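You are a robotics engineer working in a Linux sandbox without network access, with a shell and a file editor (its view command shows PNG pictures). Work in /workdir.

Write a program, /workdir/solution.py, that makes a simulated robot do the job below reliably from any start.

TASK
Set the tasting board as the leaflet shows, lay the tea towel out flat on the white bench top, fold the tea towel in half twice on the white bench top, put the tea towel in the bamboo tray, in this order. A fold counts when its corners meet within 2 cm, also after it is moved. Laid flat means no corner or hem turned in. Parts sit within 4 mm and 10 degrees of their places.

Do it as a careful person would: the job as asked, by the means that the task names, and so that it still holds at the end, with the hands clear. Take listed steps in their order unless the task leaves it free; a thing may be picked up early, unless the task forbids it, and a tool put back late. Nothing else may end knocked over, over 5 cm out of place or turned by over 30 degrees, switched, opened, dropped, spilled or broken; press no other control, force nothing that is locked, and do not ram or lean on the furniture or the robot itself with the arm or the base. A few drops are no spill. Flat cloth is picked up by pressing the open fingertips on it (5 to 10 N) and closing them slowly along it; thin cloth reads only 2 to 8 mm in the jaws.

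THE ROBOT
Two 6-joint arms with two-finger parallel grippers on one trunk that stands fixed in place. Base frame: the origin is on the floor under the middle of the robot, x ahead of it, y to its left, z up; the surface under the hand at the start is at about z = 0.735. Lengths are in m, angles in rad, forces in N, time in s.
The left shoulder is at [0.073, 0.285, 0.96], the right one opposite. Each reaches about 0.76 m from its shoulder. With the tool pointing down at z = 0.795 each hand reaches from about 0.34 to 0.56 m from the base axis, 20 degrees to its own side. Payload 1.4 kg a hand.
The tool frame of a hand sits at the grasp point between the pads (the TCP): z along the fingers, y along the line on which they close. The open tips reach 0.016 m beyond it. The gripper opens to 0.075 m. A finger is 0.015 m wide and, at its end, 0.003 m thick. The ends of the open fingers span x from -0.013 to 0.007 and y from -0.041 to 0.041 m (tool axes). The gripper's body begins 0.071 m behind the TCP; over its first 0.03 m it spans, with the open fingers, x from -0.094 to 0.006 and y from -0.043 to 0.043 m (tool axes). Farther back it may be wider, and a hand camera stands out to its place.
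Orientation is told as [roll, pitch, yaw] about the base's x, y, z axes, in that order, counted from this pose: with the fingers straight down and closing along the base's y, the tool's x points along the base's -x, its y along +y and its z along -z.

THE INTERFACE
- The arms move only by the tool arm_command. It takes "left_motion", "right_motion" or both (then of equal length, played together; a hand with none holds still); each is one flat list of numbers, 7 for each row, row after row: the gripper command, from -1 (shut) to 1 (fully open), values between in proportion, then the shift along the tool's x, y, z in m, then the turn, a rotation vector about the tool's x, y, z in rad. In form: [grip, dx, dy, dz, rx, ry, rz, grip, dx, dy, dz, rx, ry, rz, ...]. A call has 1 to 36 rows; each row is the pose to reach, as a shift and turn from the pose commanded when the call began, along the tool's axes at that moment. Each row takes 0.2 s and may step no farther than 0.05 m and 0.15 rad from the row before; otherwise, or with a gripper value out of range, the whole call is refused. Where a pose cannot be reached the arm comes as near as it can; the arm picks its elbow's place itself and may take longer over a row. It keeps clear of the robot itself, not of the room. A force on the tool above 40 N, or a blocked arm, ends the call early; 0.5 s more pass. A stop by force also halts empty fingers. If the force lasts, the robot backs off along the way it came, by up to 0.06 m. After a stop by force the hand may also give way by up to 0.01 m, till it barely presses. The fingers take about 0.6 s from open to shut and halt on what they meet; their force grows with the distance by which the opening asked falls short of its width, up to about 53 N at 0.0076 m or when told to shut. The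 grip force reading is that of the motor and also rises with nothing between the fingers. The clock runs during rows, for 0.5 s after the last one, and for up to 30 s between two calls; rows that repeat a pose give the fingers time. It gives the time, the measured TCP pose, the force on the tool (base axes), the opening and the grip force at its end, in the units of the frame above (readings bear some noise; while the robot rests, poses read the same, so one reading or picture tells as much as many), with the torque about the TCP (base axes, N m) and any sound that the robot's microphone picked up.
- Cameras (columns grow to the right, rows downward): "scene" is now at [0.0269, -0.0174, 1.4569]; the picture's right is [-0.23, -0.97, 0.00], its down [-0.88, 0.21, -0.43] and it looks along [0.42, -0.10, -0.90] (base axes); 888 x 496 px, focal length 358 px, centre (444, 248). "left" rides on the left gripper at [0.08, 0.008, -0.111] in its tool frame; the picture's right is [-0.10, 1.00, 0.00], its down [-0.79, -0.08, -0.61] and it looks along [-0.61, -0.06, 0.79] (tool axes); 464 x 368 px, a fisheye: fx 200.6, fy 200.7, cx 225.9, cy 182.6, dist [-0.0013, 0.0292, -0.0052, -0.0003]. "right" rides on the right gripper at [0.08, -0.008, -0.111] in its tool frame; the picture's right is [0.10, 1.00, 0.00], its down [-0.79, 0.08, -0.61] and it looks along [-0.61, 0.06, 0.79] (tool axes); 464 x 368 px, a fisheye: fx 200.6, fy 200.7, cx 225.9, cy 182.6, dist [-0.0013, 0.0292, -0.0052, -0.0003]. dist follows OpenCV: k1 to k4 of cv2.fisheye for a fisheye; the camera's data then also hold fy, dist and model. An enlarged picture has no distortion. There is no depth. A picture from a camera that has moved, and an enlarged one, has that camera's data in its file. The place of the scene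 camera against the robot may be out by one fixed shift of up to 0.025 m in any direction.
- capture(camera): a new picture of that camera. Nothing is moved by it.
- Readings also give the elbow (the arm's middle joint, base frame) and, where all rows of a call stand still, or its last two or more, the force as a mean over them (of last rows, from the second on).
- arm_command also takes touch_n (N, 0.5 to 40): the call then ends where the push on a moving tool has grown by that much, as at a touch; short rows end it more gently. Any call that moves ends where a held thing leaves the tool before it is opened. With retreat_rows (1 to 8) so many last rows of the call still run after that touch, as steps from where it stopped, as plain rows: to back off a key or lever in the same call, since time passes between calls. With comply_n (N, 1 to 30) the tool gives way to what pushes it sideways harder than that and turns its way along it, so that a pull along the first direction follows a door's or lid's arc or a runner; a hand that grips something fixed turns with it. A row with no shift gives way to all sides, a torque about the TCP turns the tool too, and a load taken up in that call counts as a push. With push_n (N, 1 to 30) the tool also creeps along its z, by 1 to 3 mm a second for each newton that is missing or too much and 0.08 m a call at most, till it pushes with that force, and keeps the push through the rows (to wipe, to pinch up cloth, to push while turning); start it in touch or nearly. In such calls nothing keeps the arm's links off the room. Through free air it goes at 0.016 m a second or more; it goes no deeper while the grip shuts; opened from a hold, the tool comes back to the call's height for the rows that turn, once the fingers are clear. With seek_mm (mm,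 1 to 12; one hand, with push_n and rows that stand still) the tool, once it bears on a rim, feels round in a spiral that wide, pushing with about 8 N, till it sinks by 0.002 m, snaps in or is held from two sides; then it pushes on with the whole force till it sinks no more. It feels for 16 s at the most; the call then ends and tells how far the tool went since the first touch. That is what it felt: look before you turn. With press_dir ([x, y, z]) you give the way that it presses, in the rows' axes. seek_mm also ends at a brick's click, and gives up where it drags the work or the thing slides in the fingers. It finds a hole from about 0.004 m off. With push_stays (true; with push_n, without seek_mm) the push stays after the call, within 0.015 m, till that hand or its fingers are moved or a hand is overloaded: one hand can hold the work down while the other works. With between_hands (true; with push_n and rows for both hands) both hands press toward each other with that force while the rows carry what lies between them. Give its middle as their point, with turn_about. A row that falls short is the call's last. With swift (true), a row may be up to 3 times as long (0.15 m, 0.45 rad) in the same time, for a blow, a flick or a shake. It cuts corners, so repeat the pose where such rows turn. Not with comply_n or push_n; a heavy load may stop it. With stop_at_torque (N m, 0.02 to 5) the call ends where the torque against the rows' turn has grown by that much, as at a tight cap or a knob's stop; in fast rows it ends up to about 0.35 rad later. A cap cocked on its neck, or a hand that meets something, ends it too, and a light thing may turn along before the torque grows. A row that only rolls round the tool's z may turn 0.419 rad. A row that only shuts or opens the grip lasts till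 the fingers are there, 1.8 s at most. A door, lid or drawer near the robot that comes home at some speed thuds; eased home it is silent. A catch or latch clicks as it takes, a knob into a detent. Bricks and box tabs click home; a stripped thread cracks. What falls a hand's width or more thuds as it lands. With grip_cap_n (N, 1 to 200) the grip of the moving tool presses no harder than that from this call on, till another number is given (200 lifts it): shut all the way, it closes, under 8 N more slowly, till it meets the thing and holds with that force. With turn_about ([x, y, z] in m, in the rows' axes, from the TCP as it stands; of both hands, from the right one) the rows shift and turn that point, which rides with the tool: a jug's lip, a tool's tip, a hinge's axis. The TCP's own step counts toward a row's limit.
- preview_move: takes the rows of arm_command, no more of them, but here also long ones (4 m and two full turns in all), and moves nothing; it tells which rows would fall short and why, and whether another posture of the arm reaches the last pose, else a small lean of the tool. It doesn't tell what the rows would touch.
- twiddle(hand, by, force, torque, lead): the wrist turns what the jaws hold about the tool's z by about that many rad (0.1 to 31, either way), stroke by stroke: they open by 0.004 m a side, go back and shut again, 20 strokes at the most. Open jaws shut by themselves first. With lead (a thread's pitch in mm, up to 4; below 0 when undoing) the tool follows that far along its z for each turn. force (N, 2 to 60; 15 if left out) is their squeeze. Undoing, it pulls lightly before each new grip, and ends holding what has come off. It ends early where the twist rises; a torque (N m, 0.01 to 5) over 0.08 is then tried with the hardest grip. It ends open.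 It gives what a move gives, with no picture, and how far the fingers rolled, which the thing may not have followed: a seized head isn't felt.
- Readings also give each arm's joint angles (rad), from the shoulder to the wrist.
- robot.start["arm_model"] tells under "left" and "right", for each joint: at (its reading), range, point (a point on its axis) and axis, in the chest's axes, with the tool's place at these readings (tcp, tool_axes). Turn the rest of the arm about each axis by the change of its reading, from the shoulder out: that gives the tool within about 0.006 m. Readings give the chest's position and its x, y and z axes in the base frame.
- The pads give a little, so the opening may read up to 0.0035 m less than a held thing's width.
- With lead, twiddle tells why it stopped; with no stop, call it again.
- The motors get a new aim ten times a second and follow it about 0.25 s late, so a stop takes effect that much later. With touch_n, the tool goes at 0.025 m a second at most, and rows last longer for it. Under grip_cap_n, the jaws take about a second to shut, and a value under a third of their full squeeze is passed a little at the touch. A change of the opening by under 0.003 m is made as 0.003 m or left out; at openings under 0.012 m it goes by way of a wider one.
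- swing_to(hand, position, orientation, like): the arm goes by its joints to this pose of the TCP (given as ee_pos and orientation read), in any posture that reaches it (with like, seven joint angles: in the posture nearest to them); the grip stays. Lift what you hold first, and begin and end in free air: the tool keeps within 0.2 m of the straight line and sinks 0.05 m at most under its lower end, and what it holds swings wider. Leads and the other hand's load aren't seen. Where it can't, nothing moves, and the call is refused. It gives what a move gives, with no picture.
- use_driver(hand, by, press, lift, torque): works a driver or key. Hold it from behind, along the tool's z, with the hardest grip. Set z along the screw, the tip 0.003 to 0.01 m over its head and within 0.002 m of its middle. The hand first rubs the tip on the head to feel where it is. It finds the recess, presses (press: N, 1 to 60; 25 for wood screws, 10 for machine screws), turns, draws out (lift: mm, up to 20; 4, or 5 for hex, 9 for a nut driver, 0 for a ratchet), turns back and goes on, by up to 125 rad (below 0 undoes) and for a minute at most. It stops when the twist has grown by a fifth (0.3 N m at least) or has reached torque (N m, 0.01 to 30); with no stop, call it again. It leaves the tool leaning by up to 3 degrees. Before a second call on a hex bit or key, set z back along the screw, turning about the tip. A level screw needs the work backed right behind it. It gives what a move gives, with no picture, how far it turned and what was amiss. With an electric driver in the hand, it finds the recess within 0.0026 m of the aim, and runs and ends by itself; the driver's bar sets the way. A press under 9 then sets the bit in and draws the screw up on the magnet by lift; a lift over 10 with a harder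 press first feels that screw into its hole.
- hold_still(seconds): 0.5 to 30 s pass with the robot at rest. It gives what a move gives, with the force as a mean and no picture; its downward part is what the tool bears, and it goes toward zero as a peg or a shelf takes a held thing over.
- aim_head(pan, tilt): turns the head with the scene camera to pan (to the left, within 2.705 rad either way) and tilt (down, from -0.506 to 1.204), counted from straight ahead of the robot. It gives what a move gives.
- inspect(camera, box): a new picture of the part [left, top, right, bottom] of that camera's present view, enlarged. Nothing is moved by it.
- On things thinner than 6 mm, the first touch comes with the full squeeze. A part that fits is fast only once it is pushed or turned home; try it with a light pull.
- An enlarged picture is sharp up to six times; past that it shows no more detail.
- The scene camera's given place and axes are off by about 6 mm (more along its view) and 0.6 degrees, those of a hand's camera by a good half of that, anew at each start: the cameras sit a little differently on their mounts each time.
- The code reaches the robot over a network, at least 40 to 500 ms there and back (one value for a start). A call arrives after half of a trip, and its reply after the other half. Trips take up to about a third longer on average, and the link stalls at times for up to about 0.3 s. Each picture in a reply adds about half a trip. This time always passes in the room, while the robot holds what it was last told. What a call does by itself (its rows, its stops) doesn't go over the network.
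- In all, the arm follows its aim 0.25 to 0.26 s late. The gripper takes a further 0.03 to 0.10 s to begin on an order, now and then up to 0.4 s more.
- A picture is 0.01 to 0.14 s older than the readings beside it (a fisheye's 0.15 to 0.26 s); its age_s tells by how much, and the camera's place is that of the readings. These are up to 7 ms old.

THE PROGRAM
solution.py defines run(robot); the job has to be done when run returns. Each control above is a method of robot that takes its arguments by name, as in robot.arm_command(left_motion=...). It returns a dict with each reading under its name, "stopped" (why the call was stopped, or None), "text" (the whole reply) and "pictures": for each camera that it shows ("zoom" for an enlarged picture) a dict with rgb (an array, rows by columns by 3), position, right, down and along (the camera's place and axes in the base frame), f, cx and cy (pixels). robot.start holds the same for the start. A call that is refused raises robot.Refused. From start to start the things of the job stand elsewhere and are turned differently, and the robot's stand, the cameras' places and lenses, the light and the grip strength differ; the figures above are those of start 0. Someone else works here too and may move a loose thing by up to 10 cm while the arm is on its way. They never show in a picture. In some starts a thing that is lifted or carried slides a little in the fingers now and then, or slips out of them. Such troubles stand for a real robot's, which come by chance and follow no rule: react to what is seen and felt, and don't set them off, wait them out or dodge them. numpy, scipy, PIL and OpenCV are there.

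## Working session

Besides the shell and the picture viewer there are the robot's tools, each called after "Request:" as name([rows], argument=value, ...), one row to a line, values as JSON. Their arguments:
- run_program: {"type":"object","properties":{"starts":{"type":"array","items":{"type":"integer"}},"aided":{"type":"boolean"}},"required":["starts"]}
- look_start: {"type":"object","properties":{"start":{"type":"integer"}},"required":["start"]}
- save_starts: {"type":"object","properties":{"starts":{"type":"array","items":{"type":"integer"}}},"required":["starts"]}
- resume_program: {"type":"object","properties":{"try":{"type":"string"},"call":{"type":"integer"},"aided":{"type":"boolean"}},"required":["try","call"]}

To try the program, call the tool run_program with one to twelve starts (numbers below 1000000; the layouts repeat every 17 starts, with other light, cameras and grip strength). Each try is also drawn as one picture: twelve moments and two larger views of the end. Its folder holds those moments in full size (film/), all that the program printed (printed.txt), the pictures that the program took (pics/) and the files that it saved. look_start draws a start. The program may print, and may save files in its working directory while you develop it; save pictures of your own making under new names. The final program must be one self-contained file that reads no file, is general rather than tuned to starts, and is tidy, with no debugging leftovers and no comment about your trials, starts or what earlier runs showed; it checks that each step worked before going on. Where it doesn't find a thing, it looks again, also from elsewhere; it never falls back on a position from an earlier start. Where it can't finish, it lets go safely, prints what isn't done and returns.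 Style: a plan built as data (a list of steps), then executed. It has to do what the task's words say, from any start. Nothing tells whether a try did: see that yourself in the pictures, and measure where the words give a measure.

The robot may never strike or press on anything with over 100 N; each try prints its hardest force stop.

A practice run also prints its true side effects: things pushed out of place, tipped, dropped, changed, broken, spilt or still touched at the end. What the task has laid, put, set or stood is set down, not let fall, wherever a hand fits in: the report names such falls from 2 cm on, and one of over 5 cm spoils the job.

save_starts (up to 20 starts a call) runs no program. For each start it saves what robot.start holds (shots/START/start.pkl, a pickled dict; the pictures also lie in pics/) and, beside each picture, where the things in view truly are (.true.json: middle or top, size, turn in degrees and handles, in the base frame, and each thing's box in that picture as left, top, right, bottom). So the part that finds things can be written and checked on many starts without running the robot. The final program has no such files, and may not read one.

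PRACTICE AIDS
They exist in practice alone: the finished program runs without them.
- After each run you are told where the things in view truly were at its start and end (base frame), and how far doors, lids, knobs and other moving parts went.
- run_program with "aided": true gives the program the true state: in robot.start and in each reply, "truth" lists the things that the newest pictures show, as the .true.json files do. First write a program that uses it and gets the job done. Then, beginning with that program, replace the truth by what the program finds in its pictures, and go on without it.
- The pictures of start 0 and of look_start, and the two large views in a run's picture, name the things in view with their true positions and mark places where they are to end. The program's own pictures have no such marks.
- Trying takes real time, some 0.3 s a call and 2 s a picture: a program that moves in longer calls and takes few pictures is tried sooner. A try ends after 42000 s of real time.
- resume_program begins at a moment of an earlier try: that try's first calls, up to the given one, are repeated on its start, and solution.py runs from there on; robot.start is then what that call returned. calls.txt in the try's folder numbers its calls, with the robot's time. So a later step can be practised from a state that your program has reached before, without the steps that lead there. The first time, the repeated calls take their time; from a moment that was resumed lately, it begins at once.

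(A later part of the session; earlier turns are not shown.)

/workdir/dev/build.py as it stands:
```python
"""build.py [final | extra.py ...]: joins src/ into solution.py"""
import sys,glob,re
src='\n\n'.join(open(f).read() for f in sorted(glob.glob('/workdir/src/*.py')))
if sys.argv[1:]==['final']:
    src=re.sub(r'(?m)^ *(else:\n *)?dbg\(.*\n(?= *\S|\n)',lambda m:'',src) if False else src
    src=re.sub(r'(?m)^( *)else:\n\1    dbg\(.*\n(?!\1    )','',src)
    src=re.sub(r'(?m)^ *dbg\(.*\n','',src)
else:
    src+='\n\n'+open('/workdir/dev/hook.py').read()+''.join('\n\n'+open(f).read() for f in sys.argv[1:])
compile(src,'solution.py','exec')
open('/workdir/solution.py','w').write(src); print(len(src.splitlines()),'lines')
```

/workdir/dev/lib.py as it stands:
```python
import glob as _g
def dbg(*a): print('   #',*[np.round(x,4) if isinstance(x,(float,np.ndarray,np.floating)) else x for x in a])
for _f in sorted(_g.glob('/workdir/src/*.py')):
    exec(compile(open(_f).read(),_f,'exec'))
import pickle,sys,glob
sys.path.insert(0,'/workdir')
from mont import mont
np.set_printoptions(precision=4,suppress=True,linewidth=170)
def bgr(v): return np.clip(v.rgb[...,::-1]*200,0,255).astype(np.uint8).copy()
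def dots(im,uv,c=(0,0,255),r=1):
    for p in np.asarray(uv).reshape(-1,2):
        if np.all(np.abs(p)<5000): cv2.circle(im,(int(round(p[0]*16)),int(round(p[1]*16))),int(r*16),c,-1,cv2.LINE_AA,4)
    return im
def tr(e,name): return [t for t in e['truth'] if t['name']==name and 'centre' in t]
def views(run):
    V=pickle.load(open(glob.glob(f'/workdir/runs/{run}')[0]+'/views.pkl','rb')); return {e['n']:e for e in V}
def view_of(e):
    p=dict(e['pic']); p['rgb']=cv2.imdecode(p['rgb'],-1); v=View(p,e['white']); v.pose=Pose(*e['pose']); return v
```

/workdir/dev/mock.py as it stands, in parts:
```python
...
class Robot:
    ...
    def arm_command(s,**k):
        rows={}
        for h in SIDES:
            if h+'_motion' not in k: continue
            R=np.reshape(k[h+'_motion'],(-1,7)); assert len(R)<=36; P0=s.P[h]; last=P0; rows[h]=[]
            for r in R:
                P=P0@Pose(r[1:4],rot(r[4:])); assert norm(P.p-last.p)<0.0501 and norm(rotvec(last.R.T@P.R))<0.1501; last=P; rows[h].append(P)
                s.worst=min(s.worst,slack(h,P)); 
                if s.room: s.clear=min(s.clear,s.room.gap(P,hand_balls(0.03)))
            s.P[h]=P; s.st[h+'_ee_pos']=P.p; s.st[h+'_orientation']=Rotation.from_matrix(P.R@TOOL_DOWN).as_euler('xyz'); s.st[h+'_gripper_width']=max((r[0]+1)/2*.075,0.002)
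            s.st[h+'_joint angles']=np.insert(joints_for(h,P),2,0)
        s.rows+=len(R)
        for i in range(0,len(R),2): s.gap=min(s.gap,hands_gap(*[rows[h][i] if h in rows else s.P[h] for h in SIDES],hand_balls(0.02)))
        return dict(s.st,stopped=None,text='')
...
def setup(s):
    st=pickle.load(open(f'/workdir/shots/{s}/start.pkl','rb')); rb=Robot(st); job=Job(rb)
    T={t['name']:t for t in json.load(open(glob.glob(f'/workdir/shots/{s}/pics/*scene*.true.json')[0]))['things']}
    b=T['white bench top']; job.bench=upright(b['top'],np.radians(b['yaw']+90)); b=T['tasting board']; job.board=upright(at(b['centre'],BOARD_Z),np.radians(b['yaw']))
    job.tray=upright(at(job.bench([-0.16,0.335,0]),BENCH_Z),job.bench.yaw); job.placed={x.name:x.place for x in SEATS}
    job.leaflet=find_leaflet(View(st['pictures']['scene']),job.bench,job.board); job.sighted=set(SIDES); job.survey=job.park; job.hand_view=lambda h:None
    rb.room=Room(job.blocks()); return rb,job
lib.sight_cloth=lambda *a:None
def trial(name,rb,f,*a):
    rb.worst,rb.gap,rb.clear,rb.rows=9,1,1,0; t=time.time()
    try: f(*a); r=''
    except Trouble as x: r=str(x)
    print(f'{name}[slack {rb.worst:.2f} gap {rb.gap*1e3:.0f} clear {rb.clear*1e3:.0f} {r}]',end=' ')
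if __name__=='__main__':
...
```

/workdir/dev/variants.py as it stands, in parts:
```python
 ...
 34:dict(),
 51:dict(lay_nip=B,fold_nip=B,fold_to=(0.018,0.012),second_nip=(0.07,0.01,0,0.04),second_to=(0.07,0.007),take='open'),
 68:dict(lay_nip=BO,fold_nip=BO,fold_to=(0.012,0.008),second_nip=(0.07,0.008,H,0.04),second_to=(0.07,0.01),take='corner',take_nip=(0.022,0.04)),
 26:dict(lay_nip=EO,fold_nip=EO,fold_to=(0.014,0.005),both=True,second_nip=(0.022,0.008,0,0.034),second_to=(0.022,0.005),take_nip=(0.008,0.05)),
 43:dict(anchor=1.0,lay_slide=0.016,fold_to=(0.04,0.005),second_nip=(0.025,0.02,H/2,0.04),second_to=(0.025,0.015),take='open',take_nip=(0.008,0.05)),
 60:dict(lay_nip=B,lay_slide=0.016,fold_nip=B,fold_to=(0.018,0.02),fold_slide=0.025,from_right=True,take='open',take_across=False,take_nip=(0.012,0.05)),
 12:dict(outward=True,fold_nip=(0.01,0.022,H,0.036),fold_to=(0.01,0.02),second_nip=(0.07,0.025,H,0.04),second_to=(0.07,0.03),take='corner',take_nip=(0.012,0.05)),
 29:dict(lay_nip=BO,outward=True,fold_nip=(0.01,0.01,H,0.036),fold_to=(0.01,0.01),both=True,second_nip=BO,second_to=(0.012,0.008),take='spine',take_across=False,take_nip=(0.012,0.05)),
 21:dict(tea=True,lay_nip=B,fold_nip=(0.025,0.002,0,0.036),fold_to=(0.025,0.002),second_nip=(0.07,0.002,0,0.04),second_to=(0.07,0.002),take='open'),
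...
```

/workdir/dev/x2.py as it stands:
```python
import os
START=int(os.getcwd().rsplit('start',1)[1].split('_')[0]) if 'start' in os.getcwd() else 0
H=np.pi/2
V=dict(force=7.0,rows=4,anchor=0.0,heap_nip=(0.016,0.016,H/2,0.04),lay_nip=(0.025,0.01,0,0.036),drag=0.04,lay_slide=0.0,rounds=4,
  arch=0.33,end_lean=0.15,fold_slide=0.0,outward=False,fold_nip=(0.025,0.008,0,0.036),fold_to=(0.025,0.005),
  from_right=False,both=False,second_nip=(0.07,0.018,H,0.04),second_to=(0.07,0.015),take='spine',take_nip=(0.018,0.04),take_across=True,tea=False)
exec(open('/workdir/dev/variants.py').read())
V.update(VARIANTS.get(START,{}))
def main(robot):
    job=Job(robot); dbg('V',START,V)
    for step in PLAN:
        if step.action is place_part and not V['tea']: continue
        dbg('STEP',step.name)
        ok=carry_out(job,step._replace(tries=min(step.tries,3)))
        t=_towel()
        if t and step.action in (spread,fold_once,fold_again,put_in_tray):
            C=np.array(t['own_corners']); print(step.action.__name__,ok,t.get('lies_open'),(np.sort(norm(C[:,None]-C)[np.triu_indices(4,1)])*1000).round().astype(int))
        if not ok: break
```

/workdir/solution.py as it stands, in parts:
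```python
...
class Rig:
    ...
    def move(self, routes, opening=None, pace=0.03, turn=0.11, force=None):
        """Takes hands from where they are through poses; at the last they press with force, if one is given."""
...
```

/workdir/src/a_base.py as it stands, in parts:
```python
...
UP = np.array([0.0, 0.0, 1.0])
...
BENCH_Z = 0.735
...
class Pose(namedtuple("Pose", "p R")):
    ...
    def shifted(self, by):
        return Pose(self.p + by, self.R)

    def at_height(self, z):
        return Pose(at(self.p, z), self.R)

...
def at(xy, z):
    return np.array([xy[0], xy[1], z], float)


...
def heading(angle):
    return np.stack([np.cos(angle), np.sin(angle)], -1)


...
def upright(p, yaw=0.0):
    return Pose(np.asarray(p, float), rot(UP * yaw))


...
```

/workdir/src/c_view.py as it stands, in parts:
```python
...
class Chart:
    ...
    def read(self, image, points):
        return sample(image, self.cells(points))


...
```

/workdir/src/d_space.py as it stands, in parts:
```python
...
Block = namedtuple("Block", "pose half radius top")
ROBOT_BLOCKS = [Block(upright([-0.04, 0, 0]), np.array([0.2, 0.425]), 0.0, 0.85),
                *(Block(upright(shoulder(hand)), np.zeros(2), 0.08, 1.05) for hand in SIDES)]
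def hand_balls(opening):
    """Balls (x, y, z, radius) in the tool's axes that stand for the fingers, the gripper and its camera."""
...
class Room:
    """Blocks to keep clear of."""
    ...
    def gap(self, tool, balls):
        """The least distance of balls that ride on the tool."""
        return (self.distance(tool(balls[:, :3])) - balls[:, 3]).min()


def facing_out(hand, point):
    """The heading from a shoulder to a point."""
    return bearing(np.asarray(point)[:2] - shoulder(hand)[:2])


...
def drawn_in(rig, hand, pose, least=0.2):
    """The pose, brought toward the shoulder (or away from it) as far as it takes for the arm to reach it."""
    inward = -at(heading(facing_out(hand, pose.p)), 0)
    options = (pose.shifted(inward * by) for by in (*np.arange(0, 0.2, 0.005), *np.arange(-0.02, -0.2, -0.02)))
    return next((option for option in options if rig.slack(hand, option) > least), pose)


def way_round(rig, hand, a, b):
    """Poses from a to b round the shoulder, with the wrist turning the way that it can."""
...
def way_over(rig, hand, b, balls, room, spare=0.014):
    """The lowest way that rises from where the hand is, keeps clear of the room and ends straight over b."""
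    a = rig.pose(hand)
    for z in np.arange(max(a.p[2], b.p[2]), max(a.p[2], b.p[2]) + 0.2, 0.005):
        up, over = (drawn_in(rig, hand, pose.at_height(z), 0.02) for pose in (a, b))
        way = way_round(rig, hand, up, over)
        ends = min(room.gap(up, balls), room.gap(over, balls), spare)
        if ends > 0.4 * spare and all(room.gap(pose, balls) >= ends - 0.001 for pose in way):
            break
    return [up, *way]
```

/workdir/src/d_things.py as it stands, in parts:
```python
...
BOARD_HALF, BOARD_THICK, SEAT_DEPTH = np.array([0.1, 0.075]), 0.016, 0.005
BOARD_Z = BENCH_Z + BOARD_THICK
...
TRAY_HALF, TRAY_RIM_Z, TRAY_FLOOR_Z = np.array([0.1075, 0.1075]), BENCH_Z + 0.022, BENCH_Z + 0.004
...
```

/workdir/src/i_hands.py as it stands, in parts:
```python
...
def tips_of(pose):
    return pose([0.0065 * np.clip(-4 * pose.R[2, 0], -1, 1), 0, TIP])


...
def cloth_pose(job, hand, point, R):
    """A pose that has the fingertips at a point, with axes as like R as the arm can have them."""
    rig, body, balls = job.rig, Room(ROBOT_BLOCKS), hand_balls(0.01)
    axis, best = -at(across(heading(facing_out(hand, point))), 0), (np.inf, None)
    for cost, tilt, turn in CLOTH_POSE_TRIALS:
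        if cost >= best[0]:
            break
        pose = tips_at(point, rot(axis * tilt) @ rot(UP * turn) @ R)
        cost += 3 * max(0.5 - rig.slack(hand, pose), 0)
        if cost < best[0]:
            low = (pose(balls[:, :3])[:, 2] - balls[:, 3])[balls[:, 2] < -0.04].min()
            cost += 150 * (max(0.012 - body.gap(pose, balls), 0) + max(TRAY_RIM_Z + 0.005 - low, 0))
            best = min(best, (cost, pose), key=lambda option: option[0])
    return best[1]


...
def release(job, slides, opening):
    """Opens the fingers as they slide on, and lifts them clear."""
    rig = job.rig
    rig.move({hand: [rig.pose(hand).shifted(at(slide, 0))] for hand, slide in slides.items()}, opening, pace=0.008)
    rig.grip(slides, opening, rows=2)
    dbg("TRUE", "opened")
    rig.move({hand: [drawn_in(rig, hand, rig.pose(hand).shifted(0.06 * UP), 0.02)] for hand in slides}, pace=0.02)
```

```bash
cd /workdir; cat src/f_world.py src/h_cloth.py src/z_plan.py dev/hook.py
```

```text
# ---------------------------------------------------------------- what is where

BRISK = {"pace": 0.044, "turn": 0.135}


def parked(hand):
    return Pose(np.array([0.06, 0.56 * SIDES[hand], 0.97]), tool_axes(1.5 * SIDES[hand]))


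def part_blocks(part):
    pose, kind = upright(part.pose.p, part.pose.yaw), part.kind
    base = pose.p[2]
    if kind is LID:
        return [Block(pose, np.zeros(2), kind.radius, base + 0.013), Block(pose, np.zeros(2), 0.007, base + kind.height)]
    blocks = [Block(pose, np.zeros(2), kind.radius, base + kind.height)]
    if kind is POT:
        blocks.append(Block(pose, np.array([0.048, 0.0]), 0.005, base + 0.045))
    return blocks


class Job:
    """The robot and what is known of the bench."""

    def __init__(self, robot):
        self.rig = Rig(robot)
        self.bench = self.board = self.leaflet = self.tray = None
        self.placed = {}  # by seat name: the part's pose in the board's axes
        self.loose, self.cloth_blocks = [], []
        self.held = {}  # by hand: the part in it, posed in the tool's axes
        self.tuned = set()  # the hands whose cameras have been set against their fingers
        self.sighted = set()  # the hands that have been set right by the board or the tray
        self.failed = []  # ways of taking hold that came to nothing
        self.place = None  # where the towel is laid out; x points away from the robot
        self.flat = None  # the towel's corners as it lay flat
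        self.folds = []  # the way that the upper half went in each fold
        self.chance = np.random.default_rng(0)

    def blocks(self, without=None):
        blocks = [*ROBOT_BLOCKS, Block(self.board, BOARD_HALF, 0.0, BOARD_Z)]
        if self.leaflet:
            blocks.append(self.leaflet)
        if self.tray:
            blocks.append(Block(self.tray, TRAY_HALF, 0.0, TRAY_RIM_Z))
        return blocks + [block for part in self.on_board() + self.loose if part is not without
                         for block in part_blocks(part)]

    def on_board(self):
        return [Part(seat.kind, self.board @ self.placed[seat.name]) for seat in SEATS if seat.name in self.placed]

    def in_open(self, point, margin):
        """Whether a point is on the bench, and neither on nor behind the leaflet."""
        behind = self.leaflet and beyond_edge(self.leaflet.pose @ upright([0.3, 0, 0]),
                                              self.leaflet.half + [0.31, 0.1], point) < 0
        return beyond_edge(self.bench, BENCH_HALF, point) < -margin and not behind

    def rising(self, hand):
        """The way that lifts an empty hand well over the things on the bench."""
        pose = self.rig.pose(hand)
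        heights = [z for z in (0.83, 0.9) if z > pose.p[2] + 0.015]
        return [drawn_in(self.rig, hand, pose.at_height(z), 0.05) for z in heights] or [pose]

    def park(self):
        """Takes both arms out of the scene camera's view."""
        rig = self.rig
        hands = [hand for hand in SIDES if norm(rig.pose(hand).p - parked(hand).p) > 0.05]
        for hand in [hand for hand in hands if not rig.elbow_up(hand)]:
            rig.swing(hand, parked(hand))
            hands.remove(hand)
        ways = {hand: self.rising(hand) for hand in hands}
        if ways:
            rig.move({hand: way + way_round(rig, hand, way[-1], parked(hand)) for hand, way in ways.items()}, **BRISK)

    def come_to(self, goals, opening):
        """Brings empty hands down to poses from above."""
        rig, ways = self.rig, {}
        for hand, pose in goals.items():
            up = self.rising(hand)
            ways[hand] = up + way_round(rig, hand, up[-1], drawn_in(rig, hand, pose.at_height(max(pose.p[2], 0.9)), 0.3))
        rig.move(ways, opening, **BRISK)
        rig.move({hand: [drawn_in(rig, hand, pose.at_height(max(pose.p[2], 0.84)), 0.02), pose]
                  for hand, pose in goals.items()})

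    def survey(self):
        """Looks the bench over with the arms out of the way; gives the picture."""
        rig = self.rig
        self.park()
        view = rig.look("scene")
        board, close = board_in_scene(rig, view)
        if self.board is None:
            rig.shift_camera("scene", [view, close], UP * (BOARD_Z - board.p[2]))
            board = board.at_height(BOARD_Z)
            self.bench = find_bench(view, robot_mask(rig, view))
            self.placed = {seat.name: seat.place for seat in seats_filled(close, board)}
        else:
            board = Pose(close.on_level(close.project(board.p), BOARD_Z), board.R)
        self.board = levelled(board, BOARD_Z)
        self.leaflet = find_leaflet(view, self.bench, self.board) or self.leaflet
        others = [block for block in (Block(self.board, BOARD_HALF, 0.0, BOARD_Z), self.leaflet) if block]
        tray, score = find_tray(view, WORK_MIDDLE, 0.75, others)
        if score > 0.55:
            self.tray = levelled(tray, BENCH_Z)
        self.cloth_blocks = self.heap_blocks(view)
        self.loose = self.loose_parts(view) if len(self.placed) < len(SEATS) else []
        dbg("survey", self.board.p, np.degrees(self.board.yaw), list(self.placed), *[(p.kind.name, p.pose.p.round(3).tolist()) for p in self.loose])
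        return view

    def heap_blocks(self, view):
        """Posts that stand for the crumpled towel."""
        chart = Chart(WORK_MIDDLE, 0.6, 0.005, BENCH_Z + 0.01)
        cloth = (chart.draw(view, is_cloth(view)) > 0.5) & (beyond_edge(self.bench, BENCH_HALF, chart.points) < -0.02)
        depth = ndimage.distance_transform_edt(opened(cloth, 1))[::4, ::4] * chart.cell
        return [Block(upright(point), np.zeros(2), 0.011, BENCH_Z + min(0.02 + inset, 0.055))
                for point, inset in zip(chart.points[::4, ::4][depth > 0], depth[depth > 0])]

    def loose_parts(self, view):
        parts = []
        for kind in (POT, LID, CUP):
            for spot in spots_of(kind, view, WORK_MIDDLE, 0.75):
                taken = any(norm(spot - part.pose.p[:2]) < 0.033 for part in self.on_board() + parts)
                if taken or not self.in_open(spot, 0.005):
                    continue
                base = BOARD_Z - 0.002 if beyond_edge(self.board, BOARD_HALF, spot) < 0 else BENCH_Z
                middle = view.on_level(view.project(at(spot, BENCH_Z + 0.7 * kind.height)), base + 0.7 * kind.height)
                close = self.rig.zoom("scene", view, middle + 0.065 * np.concatenate([np.eye(3), -np.eye(3)]))
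                fit = fit_part(kind.edges, close, upright(at(middle, base)), [0.005, 0.005, 0.0005], 0.01)
                if fit.share > 0.5:
                    pose = spout_turn(close, fit.pose, np.arange(-3.1, 3.2, 0.1)) if kind is POT else fit.pose
                    parts.append(Part(kind, levelled(pose, base)))
                else:
                    dbg("not a", kind.name, spot, fit.share)
        return parts

    def hand_view(self, hand):
        """A picture by a hand's camera, whose place is set against the fingertips at the first chance."""
        rig = self.rig
        view = rig.look(hand)
        if hand not in self.tuned and hand not in self.held and rig.width(hand) > 0.03:
            tool = rig.pose(hand)
            fit = fit_pose([view], lambda eye, reach: finger_edges(rig.width(hand)), tool,
                           [0.004, 0.004, 0.004, 0, 0, 0], [0.006, 0.004, 0.002, 0.001])
            dbg("fingers", hand, tool.inverse()(fit.pose.p), fit.share)
            if fit.share > 0.7:
                rig.shift_camera(hand, [view], tool.p - fit.pose.p)
                self.tuned.add(hand)
        return view

    def finger_mask(self, hand, view):
        tool = self.rig.pose(hand)
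        return view.covered([tool(cloud) for cloud in finger_clouds(self.rig.width(hand))], 2).astype(np.float32)

    def sight_board(self, hand, view, parts=()):
        """Sets a hand right by the board as its camera sees it; True if the board is not where it was."""
        hidden = np.maximum(not_board(view), view.covered([part.pose(part.kind.body) for part in parts], 3))
        seen = sight_slab(view, self.board, BOARD_HALF, board_edges, hidden)
        moved = norm(seen.p - self.board.p) > 0.035 or abs(wrap(seen.yaw - self.board.yaw)) > 0.17
        if moved:
            self.board = levelled(seen, BOARD_Z)
        self.rig.register(hand, [view], seen, self.board)
        self.sighted.add(hand)
        return moved

    def sight_tray(self, hand, view):
        """Sets a hand right by the tray as its camera sees it."""
        rim = self.tray.at_height(TRAY_RIM_Z)
        seen = sight_slab(view, rim, TRAY_HALF, tray_edges, not_board(view))
        if norm(seen.p - rim.p) > 0.04:
            raise Trouble("the tray isn't where it was")
        self.rig.register(hand, [view], seen, rim)
        self.sighted.add(hand)


def sight_slab(view, guess, half, edges, hidden):
    """The pose of the board or the tray in a picture by a hand's camera."""
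    def fitted(start, reaches):
        return fit_pose([view], edges, start, [0.012, 0.012, 0.008, 0.04, 0.04, 0.08],
                        [*reaches, 0.006, 0.003, 0.002, 0.001], [hidden])

    fit = fitted(guess, [])
    if fit.share < 0.75:
        chart = Chart(guess.p, 0.27, 0.004, guess.p[2])
        rough, _ = find_slab(chart, wood_evidence(view, chart), half, guess.yaw + np.arange(-0.6, 0.61, 0.06))
        fit = max(fit, *(fitted(start, reaches) for start in (guess, rough) for reaches in ([0.012], [0.02, 0.012])),
                  key=lambda f: f.share)
    dbg("slab seen", (fit.pose.p - guess.p) * 1e3, np.degrees(rotvec(fit.pose.R @ guess.R.T)), fit.share)
    if fit.share < 0.5:
        raise Trouble("the hand's camera doesn't show the board or the tray clearly")
    return fit.pose
# ---------------------------------------------------------------- seeing the towel

TOWEL_SIDE = 0.29

# A point of the towel's outline, the directions of its two legs, and how much it looks like a corner of the hem.
Corner = namedtuple("Corner", "point back ahead trust index")


def cloth_points(view, bench):
    """The places on the bench that the towel covers in a picture by the scene camera."""
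    chart = Chart(WORK_MIDDLE, 0.75, 0.004)
    mask = (chart.draw(view, is_cloth(view)) > 0.5) & (beyond_edge(bench, BENCH_HALF, chart.points) < 0.02)
    found = blobs(closed(opened(mask, 1), 3), 0.003 / chart.cell ** 2)
    if not found:
        raise Trouble("the tea towel isn't in view")
    return chart.points[found[0]]


def fit_line(points):
    """The middle of points, the direction of their line from the first to the last, and their spread about it."""
    middle = points.mean(0)
    _, spread, axes = np.linalg.svd(points - middle, full_matrices=False)
    return middle, axes[0] * np.sign(axes[0] @ (points[-1] - points[0])), spread[1] / math.sqrt(len(points))


def cross(a, b):
    return a[..., 0] * b[..., 1] - a[..., 1] * b[..., 0]


class Cloth:
    """The towel in an enlarged picture, drawn from above. line: its outline, counterclockwise, 1 mm a step."""

    def __init__(self, view, points, z=BENCH_Z + 0.001):
        low, high = points.min(0), points.max(0)
        self.chart = chart = Chart((low + high) / 2, (high - low).max() / 2 + 0.04, 0.001, z)
        teal = chart.draw(view, np.maximum(view.teal, 0))
        self.mask = ndimage.binary_fill_holes(blobs(teal > 0.4 * np.median(teal[opened(teal > 0.05, 2)]), 100)[0])
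        self.shade = np.log(chart.draw(view, view.light) + 0.02)
        self.area = self.mask.sum() * chart.cell ** 2
        self.middle = chart.points[self.mask].mean(0)[:2]
        line = ndimage.gaussian_filter1d(chart.place(outline(self.mask)), 1.2, axis=0, mode="wrap")
        if cv2.contourArea(line.astype(np.float32), True) < 0:
            line = line[::-1]
        run = np.concatenate([[0], np.cumsum(norm(np.roll(line, -1, 0) - line))])
        steps = np.arange(0, run[-1], 0.001)
        self.line = np.stack([np.interp(steps, run[:-1], column, period=run[-1]) for column in line.T], 1)

    def stretch(self, first, last):
        """The outline's points from one index to another."""
        return self.line[np.arange(first, last, 1 if last > first else -1) % len(self.line)]

    def corners(self):
        """The points where the outline turns sharply outward."""
        back, ahead = (unit(np.roll(self.line, k, 0) - self.line) for k in (10, -10))
        angles = np.arctan2(cross(ahead, back), np.sum(ahead * back, 1)) % (2 * np.pi)
        sharpest = (angles == ndimage.minimum_filter1d(angles, 25, mode="wrap")) & (angles < 2.5)
        return [max((self.corner_at(index, *legs) for legs in itertools.permutations((30, 30, 12), 2)), key=lambda c: c.trust)
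                for index in np.flatnonzero(sharpest)]

    def corner_at(self, index, behind, before):
        """A hem's corner is square and sharp, has straight legs and lies flat, so that it is evenly lit."""
        a, back, bent_a = fit_line(self.stretch(index - 3, index - behind))
        b, ahead, bent_b = fit_line(self.stretch(index + 3, index + before))
        tip = self.line[index]
        angle = math.atan2(cross(ahead, back), ahead @ back)
        meeting = a + back * cross(b - a, ahead) / cross(back, ahead) if 0.3 < angle < 2.6 else tip + 0.01
        wedge = np.linspace(0.25e-3, 1e-3, 8)
        shade = self.chart.read(self.shade, tip + wedge[:, None, None] * behind * back + wedge[:, None] * before * ahead)
        flaws = np.array([(angle - np.pi / 2) / 0.2, (bent_a + bent_b) / 0.0014, norm(meeting - tip) / 0.003,
                          shade.std() / 0.06, float(behind != before)])
        return Corner(meeting if norm(meeting - tip) < 0.004 else tip, back, ahead, 1 / (1 + flaws @ flaws / 2), index)

    def bow(self, a, b):
        """How far the outline from one corner on to another strays from the straight line between them."""
        points = self.stretch(a.index, a.index + (b.index - a.index) % len(self.line))
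        return np.abs(cross(points - a.point, unit(b.point - a.point))).max()

    def edge_near(self, point, reach):
        """The outline round a point, with that point as its origin."""
        along = lifted(unit(np.roll(self.line, -3, 0) - np.roll(self.line, 3, 0)), 0.0)
        edge = Edge(lifted(self.line - point[:2], 0.0), along, np.cross(along, UP), "teal", 0.03)
        return part_of(edge, (norm(edge.points) < reach) & (np.arange(len(along)) % 3 == 0))

    def box(self):
        """The smallest rectangle round the outline: its corners, counterclockwise."""
        corners = cv2.boxPoints(cv2.minAreaRect(self.line.astype(np.float32))).astype(float)
        return corners if cv2.contourArea(corners.astype(np.float32), True) > 0 else corners[::-1]

    def quad(self):
        """The corners, counterclockwise, where the lines along the outline's four sides meet."""
        box, lines = self.box(), []
        for a, b in zip(box, np.roll(box, -1, 0)):
            share, inset = (self.line - a) @ (b - a) / norm(b - a) ** 2, cross(unit(b - a), self.line - a)
            points = self.line[(np.abs(share - 0.5) < 0.38) & (inset < 0.03)].astype(np.float32)
            fit = cv2.fitLine(points, cv2.DIST_L1, 0, 1e-5, 1e-4)[:, 0] if len(points) > 20 else [*unit(b - a), *a]
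            lines.append(np.reshape(fit, (2, 2)).astype(float))
        return np.array([p + u * cross(q - p, v) / cross(u, v) for (u, p), (v, q) in zip(np.roll(lines, 1, 0), lines)])

    def misses(self, points):
        """How far points lie from the outline."""
        return norm(np.asarray(points)[:, None] - self.line).min(1)


def sides_of(polygon):
    return norm(np.roll(polygon, -1, 0) - polygon)
# ---------------------------------------------------------------- the plan

def get_ready(job):
    with contextlib.suppress(Trouble, AttributeError):
        job.rig.call("aim_head", pan=0.0, tilt=1.05)
    job.survey()


def finish(job):
    job.park()


def let_go_safely(job):
    """Sets down what the hands hold and lifts them clear."""
    rig = job.rig
    shut = [hand for hand in SIDES if hand not in job.held and rig.width(hand) < 0.02]
    if job.place and shut:
        put_cloth_down(job, shut)
    for hand in SIDES:
        if hand in job.held and rig.width(hand) > job.held[hand].kind.width - 0.008:
            kind, held = job.held[hand]
            now = rig.pose(hand) @ held
            spots = [p for p in free_spots(job, kind) if rig.slack(hand, tool_for(job, hand, Pose(p, now.R))) > 0.3]
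            stand_on_bench(job, hand, upright(min(spots, key=lambda p: norm(p - now.p), default=at(now.p, BENCH_Z)), now.yaw))
        job.held.pop(hand, None)
        if rig.pose(hand).p[2] < 0.885:
            rig.grip([hand], min(max(rig.width(hand) + 0.01, rig.opening[hand]), FULL_OPENING))
            rig.move({hand: job.rising(hand)})


Step = namedtuple("Step", "name action arguments tries")
PLAN = [
    Step("look the bench over", get_ready, (), 3),
    *(Step(f"put the {seat.name} in its place", place_part, (seat,), 6) for seat in SEATS),
    Step("lay the towel out flat", spread, (), 3),
    Step("fold the towel in half", fold_once, (), 2),
    Step("fold the towel in half again", fold_again, (), 2),
    Step("put the towel in the tray", put_in_tray, (), 2),
    Step("take the hands clear", finish, (), 2),
]


def carry_out(job, step):
    for _ in range(step.tries):
        try:
            step.action(job, *step.arguments)
            return True
        except Trouble as trouble:
            print(f"{step.name}: {trouble}")
            with contextlib.suppress(Trouble):
                let_go_safely(job)
    return False


def run(robot):
    job = Job(robot)
    for number, step in enumerate(PLAN):
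        dbg("STEP", step.name)
        if not carry_out(job, step):
            print("Not done:", "; ".join(left.name for left in PLAN[number:]))
            return
    print("Done.")
import time as _time, pickle as _pickle, traceback as _tb
np.set_printoptions(precision=3,suppress=True,linewidth=200)
_log=open('dbg.txt','w'); _S=dict(n=0,rig=None,t0=_time.time(),views=[])
def _towel():
    t=[x for x in _S.get('truth') or [] if x['name']=='tea towel' and 'own_corners' in x]; return t[0] if t else None
def dbg(*a):
    if a and isinstance(a[0],str) and a[0]=='TRUE':
        t=_towel(); r=_S['rig']
        if not t: return
        C=np.array(t['own_corners']); _S.setdefault('marks',[]).append(dict(n=_S['n'],tag=a[1],C=C,open=t.get('lies_open'),top=t['top_z'],tools={h:tuple(r.pose(h)) for h in SIDES},w={h:r.width(h) for h in SIDES}))
        a=a+(t.get('lies_open'),t['top_z'],(C*1000).round().astype(int).tolist(),*[(h[0],(tips_of(r.pose(h))*1000).round().astype(int).tolist(),round(r.width(h)*1000,1)) for h in SIDES if r.pose(h).p[0]>0.1])
    r=_S['rig']; t=r.state.get('clock',0) if r else 0
    print(f"{_S['n']:4d} {t:6.1f}",*[np.round(x,4) if isinstance(x,(float,np.ndarray,np.floating)) else x for x in a],file=_log,flush=True)
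_call=Rig.call
def _c(self,tool,**k):
    _S['rig']=self; r=_call(self,tool,**k); _S['n']+=1
    if r.get('truth') is not None: _S['truth']=r['truth']
    return r
Rig.call=_c
_view=Rig.view
def _v(self,camera,picture,white=None):
    v=_view(self,camera,picture,white)
    _S['views'].append(dict(n=_S['n'],cam=camera,pic={k:(cv2.imencode('.png',x)[1] if k=='rgb' else x) for k,x in picture.items()},white=v.white,pose=tuple(v.pose),truth=_S.get('truth'),tools={h:tuple(self.pose(h)) for h in SIDES},state={k:x for k,x in self.state.items() if k not in('pictures','text','truth','arm_model')}))
    return v
Rig.view=_v
_print=print
def print(*a,**k):
    if 'file' not in k: dbg('PRINT',*a)
    _print(*a,**k)
_run=run
def run(robot):
    try: globals().get('main',_run)(robot)
    except Exception:
        dbg(_tb.format_exc()); _print(_tb.format_exc()[-600:])
    finally:
        _pickle.dump(_S['views'],open('views.pkl','wb')); _pickle.dump(_S.get('marks',[]),open('marks.pkl','wb')); _print('real',int(_time.time()-_S['t0']),'clock',_S['rig'].state.get('clock'),'calls',_S['n'])
```

```bash
cd /workdir/dev; python3 - <<'E'
s=open('mock.py').read()
s=s.replace("""last=P; rows[h].append(P)
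""","""last=P; A=P; P=P.shifted(UP*max(BENCH_Z+0.001-tips_of(P)[2],0)); rows[h].append(P)
""")
s=s.replace("s.P[h]=P; s.st[h+'_ee_pos']","s.P[h]=A; s.st[h+'_ee_pos']")
open('mock.py','w').write(s)
E
python3 build.py x2.py; time python3 mock.py 34 51 68 26 43 60 12 29 21 23 39 37
```

```text
2156 lines
34 [ 0.43  -0.095] 0.1 heap[slack 0.40 gap 37 clear -12 ] far[slack 0.17 gap 144 clear -21 ] f1[slack 0.05 gap 119 clear -20 ] f2[slack 1.02 gap 530 clear 46 ] tray[slack 0.24 gap 421 clear -21 ] 
51 [ 0.43  -0.095] 0.1 heap[slack 0.40 gap 37 clear -12 ] far[slack 0.18 gap 108 clear -12 ] f1[slack 0.07 gap 78 clear 5 ] f2[slack 0.07 gap 349 clear 46 ] tray[slack 9.00 gap 1000 clear 1000 the folded towel is out of reach] 
68 [ 0.43  -0.095] 0.1 heap[slack 0.40 gap 37 clear -12 ] far[slack 0.19 gap 124 clear -12 ] f1[slack 0.07 gap 90 clear 6 ] f2[slack 0.89 gap 521 clear 41 ] tray[slack 0.41 gap 330 clear -20 ] 
26 [ 0.42 -0.05] 0.0 heap[slack 0.16 gap 37 clear 3 ] far[slack 0.04 gap 166 clear 1 ] f1[slack 0.12 gap 135 clear 7 ] f2[slack 9.00 gap 1000 clear 1000 the towel's end is out of reach] 
43 [ 0.42 -0.05] 0.0 heap[slack 0.40 gap 8 clear -5 ] far[slack 0.37 gap 114 clear 1 ] f1[slack 0.11 gap 80 clear 7 ] f2[slack 0.33 gap 437 clear 29 ] tray[slack 0.16 gap 355 clear -16 ] 
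60 [ 0.42 -0.05] 0.0 heap[slack 0.09 gap 37 clear 3 ] far[slack 0.02 gap 97 clear 2 ] f1[slack 0.10 gap 79 clear 16 ] f2[slack 0.09 gap 455 clear 37 ] tray[slack 0.75 gap 502 clear -22 ] 
12 [ 0.42 -0.05] 0.0 heap[slack 0.16 gap 37 clear 7 ] far[slack 0.04 gap 143 clear 17 ] f1[slack 0.10 gap 72 clear 24 ] f2[slack 0.31 gap 509 clear 62 ] tray[slack 9.00 gap 1000 clear 1000 the folded towel is out of reach] 
29 [ 0.42 -0.05] 0.0 heap[slack 0.16 gap 37 clear 7 ] far[slack 0.04 gap 123 clear 18 ] f1[slack 0.06 gap 72 clear 28 ] f2[slack -0.13 gap -35 clear 20 ] tray[slack 0.35 gap 523 clear -22 ] 
21 [0.43 0.01] 0.0 heap[slack 0.18 gap 37 clear -0 ] far[slack 0.06 gap 104 clear 3 ] f1[slack 0.16 gap 137 clear 6 ] f2[slack 0.42 gap 412 clear 33 ] tray[slack 0.40 gap 450 clear -21 ] 
23 [ 0.45 -0.02] 0.0 heap[slack 0.28 gap 37 clear -10 ] far[slack 0.11 gap 164 clear -12 ] f1[slack 0.13 gap 89 clear 12 ] f2[slack 0.17 gap 463 clear 15 ] tray[slack 0.85 gap 571 clear -17 ] 
39 [0.4 0.1] 0.0 heap[slack 0.40 gap 41 clear -7 ] far[slack 0.26 gap 102 clear -2 ] f1[slack 0.14 gap 95 clear -10 ] f2[slack 1.19 gap 474 clear 8 ] tray[slack 0.73 gap 468 clear -10 ] 
37 [0.44  0.055] 0.0 heap[slack 0.23 gap 37 clear -5 ] far[slack 0.10 gap 136 clear -7 ] f1[slack 0.05 gap 47 clear 4 ] f2[slack 1.19 gap 448 clear 47 ] tray[slack 0.19 gap 517 clear -21 ] 
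real	0m26.549s
user	0m26.528s
sys	0m0.277s
```

```bash
cd /workdir/dev; python3 - <<'E'
s=open('mock.py').read()
s=s.replace("if s.room: s.clear=min(s.clear,s.room.gap(P,hand_balls(0.03)))","""if s.room:
                    g=s.room.gap(P,hand_balls(0.03))
                    if g<s.clear: s.clear=g; s.where=(h[0],P.p.round(2).tolist(),int(np.argmin([Room([b]).gap(P,hand_balls(0.03)) for b in s.room.blocks])),sys._getframe(2).f_back.f_back.f_code.co_name)""")
s=s.replace("{rb.clear*1e3:.0f} {r}]","{rb.clear*1e3:.0f} {rb.where if rb.clear<0 else str()}{r}]")
open('mock.py','w').write(s)
s=open('variants.py').read()
s=s.replace("second_to=(0.07,0.007),take='open')","second_to=(0.07,0.007),take='open',from_right=True)")
s=s.replace("both=True,second_nip=(0.022,0.008,0,0.034),second_to=(0.022,0.005)","second_nip=(0.04,0.008,0,0.034),second_to=(0.04,0.005)")
s=s.replace("take='corner',take_nip=(0.012,0.05))","take='corner',take_nip=(0.012,0.05),from_right=True)")
s=s.replace("both=True,second_nip=BO,second_to=(0.012,0.008)","second_nip=BO,second_to=(0.012,0.008)")
open('variants.py','w').write(s)
E
python3 mock.py 34 51 26 12 29 23 39 37
```

```text
34 [ 0.43  -0.095] 0.1 heap[slack 0.40 gap 37 clear -12 ('r', [0.59, -0.27, 0.79], 4, 'release')] far[slack 0.17 gap 144 clear -21 ('r', [0.59, -0.27, 0.79], 4, 'release')] f1[slack 0.05 gap 119 clear -20 ('r', [0.59, -0.27, 0.88], 4, 'park')] f2[slack 1.02 gap 530 clear 46 ] tray[slack 0.24 gap 421 clear -21 ('l', [0.35, 0.28, 0.75], 5, 'release')] 
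51 [ 0.43  -0.095] 0.1 heap[slack 0.40 gap 37 clear -12 ('r', [0.59, -0.27, 0.79], 4, 'release')] far[slack 0.18 gap 108 clear -12 ('r', [0.58, -0.31, 0.91], 4, 'park')] f1[slack 0.07 gap 78 clear 5 ] f2[slack 1.20 gap 475 clear 32 ] tray[slack 1.06 gap 524 clear -21 ('l', [0.35, 0.28, 0.75], 5, 'release')] 
26 [ 0.42 -0.05] 0.0 heap[slack 0.16 gap 37 clear 3 ] far[slack 0.04 gap 166 clear 1 ] f1[slack 0.12 gap 135 clear 7 ] f2[slack 0.41 gap 417 clear 28 ] tray[slack 0.34 gap 460 clear -21 ('l', [0.4, 0.34, 0.75], 5, 'release')] 
12 [ 0.42 -0.05] 0.0 heap[slack 0.16 gap 37 clear 7 ] far[slack 0.04 gap 143 clear 17 ] f1[slack 0.10 gap 72 clear 24 ] f2[slack 0.10 gap 577 clear 17 ] tray[slack 0.41 gap 602 clear -17 ('l', [0.43, 0.34, 0.76], 5, 'release')] 
29 [ 0.42 -0.05] 0.0 heap[slack 0.16 gap 37 clear 7 ] far[slack 0.04 gap 123 clear 18 ] f1[slack 0.06 gap 72 clear 28 ] f2[slack -0.13 gap 530 clear 24 ] tray[slack 0.31 gap 523 clear -22 ('l', [0.35, 0.33, 0.75], 5, 'release')] 
23 [ 0.45 -0.02] 0.0 heap[slack 0.28 gap 37 clear -10 ('l', [0.55, 0.18, 0.76], 5, 'haul')] far[slack 0.11 gap 164 clear -12 ('r', [0.54, -0.22, 0.77], 10, 'haul')] f1[slack 0.13 gap 89 clear 12 ] f2[slack 0.17 gap 463 clear 15 ] tray[slack 0.85 gap 571 clear -17 ('l', [0.47, 0.22, 0.76], 5, 'release')] 
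39 [0.4 0.1] 0.0 heap[slack 0.40 gap 41 clear -7 ('l', [0.27, 0.3, 0.75], 5, 'release')] far[slack 0.26 gap 102 clear -2 ('r', [0.54, -0.1, 0.78], 4, 'release')] f1[slack 0.14 gap 95 clear -10 ('r', [0.54, -0.24, 0.91], 4, 'come_to')] f2[slack 1.19 gap 474 clear 8 ] tray[slack 0.73 gap 468 clear -10 ('l', [0.3, 0.37, 0.76], 5, 'haul')] 
37 [0.44  0.055] 0.0 heap[slack 0.23 gap 37 clear -5 ('r', [0.55, -0.14, 0.76], 3, 'haul')] far[slack 0.10 gap 136 clear -7 ('r', [0.55, -0.14, 0.76], 3, 'haul')] f1[slack 0.05 gap 47 clear 4 ] f2[slack 1.19 gap 448 clear 47 ] tray[slack 0.19 gap 517 clear -21 ('l', [0.45, 0.32, 0.75], 5, 'release')] 
```

```bash
cd /workdir; python3 - <<'E'
s=open('src/f_world.py').read()
s=s.replace('''    def blocks(self, without=None):
        blocks = [*ROBOT_BLOCKS, Block(self.board, BOARD_HALF, 0.0, BOARD_Z)]
        if self.leaflet:
            blocks.append(self.leaflet)
        if self.tray:
            blocks.append(Block(self.tray, TRAY_HALF, 0.0, TRAY_RIM_Z))
''','''    def blocks(self, without=None, tray_open=False):
        blocks = [*ROBOT_BLOCKS, Block(self.board, BOARD_HALF, 0.0, BOARD_Z)]
        if self.leaflet:
            blocks.append(self.leaflet)
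        if self.tray and tray_open:
            wall = upright([TRAY_HALF[0] - 0.004, 0, 0])
            blocks += [Block(self.tray @ upright([0, 0, 0], side * np.pi / 2) @ wall, np.array([0.004, TRAY_HALF[1]]), 0.0,
                             TRAY_RIM_Z) for side in range(4)]
        elif self.tray:
            blocks.append(Block(self.tray, TRAY_HALF, 0.0, TRAY_RIM_Z))
''')
s=s.replace('''    def rising(self, hand):
        """The way that lifts an empty hand well over the things on the bench."""
        pose = self.rig.pose(hand)
        heights = [z for z in (0.83, 0.9) if z > pose.p[2] + 0.015]
        return [drawn_in(self.rig, hand, pose.at_height(z), 0.05) for z in heights] or [pose]
''','''    def over(self, hand, pose, z, least=0.05):
        """A pose at a height over another, drawn in till it is in reach and clear of the leaflet."""
        pose, balls = drawn_in(self.rig, hand, pose.at_height(z), least), hand_balls(0.05)
        for _ in range(20 if self.leaflet else 0):
            if Room([self.leaflet]).gap(pose, balls) < 0.02:
                pose = pose.shifted(-0.005 * at(heading(facing_out(hand, pose.p)), 0))
        return pose

    def rising(self, hand):
        """The way that lifts an empty hand well over the things on the bench."""
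        pose = self.rig.pose(hand)
        return [self.over(hand, pose, z) for z in (0.83, 0.9) if z > pose.p[2] + 0.015] or [pose]
''')
s=s.replace('''way_round(rig, hand, up[-1], drawn_in(rig, hand, pose.at_height(max(pose.p[2], 0.9)), 0.3))''','''way_round(rig, hand, up[-1], self.over(hand, pose, max(pose.p[2], 0.9), 0.3))''')
s=s.replace('''        rig.move({hand: [drawn_in(rig, hand, pose.at_height(max(pose.p[2], 0.84)), 0.02), pose]
                  for hand, pose in goals.items()})''','''        rig.move({hand: [self.over(hand, pose, max(pose.p[2], 0.84), 0.02), pose] for hand, pose in goals.items()})''')
open('src/f_world.py','w').write(s)
s=open('src/i_hands.py').read()
s=s.replace('''rig, body, balls = job.rig, Room(ROBOT_BLOCKS), hand_balls(0.01)''','''rig, room, balls = job.rig, Room(job.blocks(tray_open=True)), hand_balls(0.03)''')
s=s.replace("body.gap(pose, balls)","room.gap(pose, balls)")
s=s.replace('''[drawn_in(rig, hand, rig.pose(hand).shifted(0.06 * UP), 0.02)] for hand in slides}''','''[job.over(hand, rig.pose(hand), rig.pose(hand).p[2] + 0.06, 0.02)] for hand in slides}''')
open('src/i_hands.py','w').write(s)
E
cd dev; sed -i 's/rb.room=Room(job.blocks())/rb.room=Room(job.blocks(tray_open=True))/' mock.py; python3 build.py x2.py;  python3 mock.py 34 51 26 12 29 23 39 37
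```

```text
2166 lines
34 [ 0.43  -0.095] 0.1 heap[slack 0.40 gap 37 clear 13 ] far[slack 0.17 gap 144 clear 9 ] f1[slack 0.05 gap 119 clear 7 ] f2[slack 1.02 gap 530 clear 46 ] tray[slack 0.24 gap 421 clear 19 ] 
51 [ 0.43  -0.095] 0.1 heap[slack 0.40 gap 37 clear 13 ] far[slack 0.24 gap 108 clear 10 ] f1[slack 0.11 gap 78 clear 20 ] f2[slack 1.20 gap 475 clear 32 ] tray[slack 1.06 gap 524 clear 19 ] 
26 [ 0.42 -0.05] 0.0 heap[slack 0.16 gap 37 clear 3 ] far[slack 0.04 gap 166 clear 1 ] f1[slack 0.12 gap 135 clear 7 ] f2[slack 0.41 gap 417 clear 28 ] tray[slack 0.34 gap 460 clear 10 ] 
12 [ 0.42 -0.05] 0.0 heap[slack 0.16 gap 37 clear 13 ] far[slack 0.04 gap 143 clear 17 ] f1[slack 0.10 gap 72 clear 24 ] f2[slack 0.10 gap 577 clear 17 ] tray[slack 0.41 gap 602 clear 14 ] 
29 [ 0.42 -0.05] 0.0 heap[slack 0.16 gap 37 clear 13 ] far[slack 0.04 gap 123 clear 19 ] f1[slack 0.06 gap 72 clear 30 ] f2[slack -0.13 gap 530 clear 24 ] tray[slack 0.31 gap 523 clear 28 ] 
23 [ 0.45 -0.02] 0.0 heap[slack 0.27 gap 37 clear -11 ('r', [0.54, -0.22, 0.77], 13, 'haul')] far[slack 0.09 gap 164 clear -13 ('r', [0.53, -0.22, 0.77], 13, 'haul')] f1[slack 0.13 gap 89 clear 12 ] f2[slack 0.17 gap 463 clear 15 ] tray[slack 0.85 gap 571 clear 18 ] 
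39 [0.4 0.1] 0.0 heap[slack 0.40 gap 41 clear -6 ('l', [0.26, 0.3, 0.76], 8, 'release')] far[slack 0.36 gap 102 clear 10 ] f1[slack 0.15 gap 95 clear -10 ('r', [0.54, -0.24, 0.91], 4, 'come_to')] f2[slack 1.19 gap 474 clear 8 ] tray[slack 0.73 gap 468 clear 12 ] 
37 [0.44  0.055] 0.0 heap[slack 0.31 gap 37 clear -5 ('r', [0.55, -0.14, 0.76], 3, 'haul')] far[slack 0.09 gap 136 clear -6 ('r', [0.58, -0.14, 0.75], 3, 'release')] f1[slack 0.05 gap 47 clear 4 ] f2[slack 1.19 gap 448 clear 47 ] tray[slack 0.19 gap 517 clear 19 ] 
```

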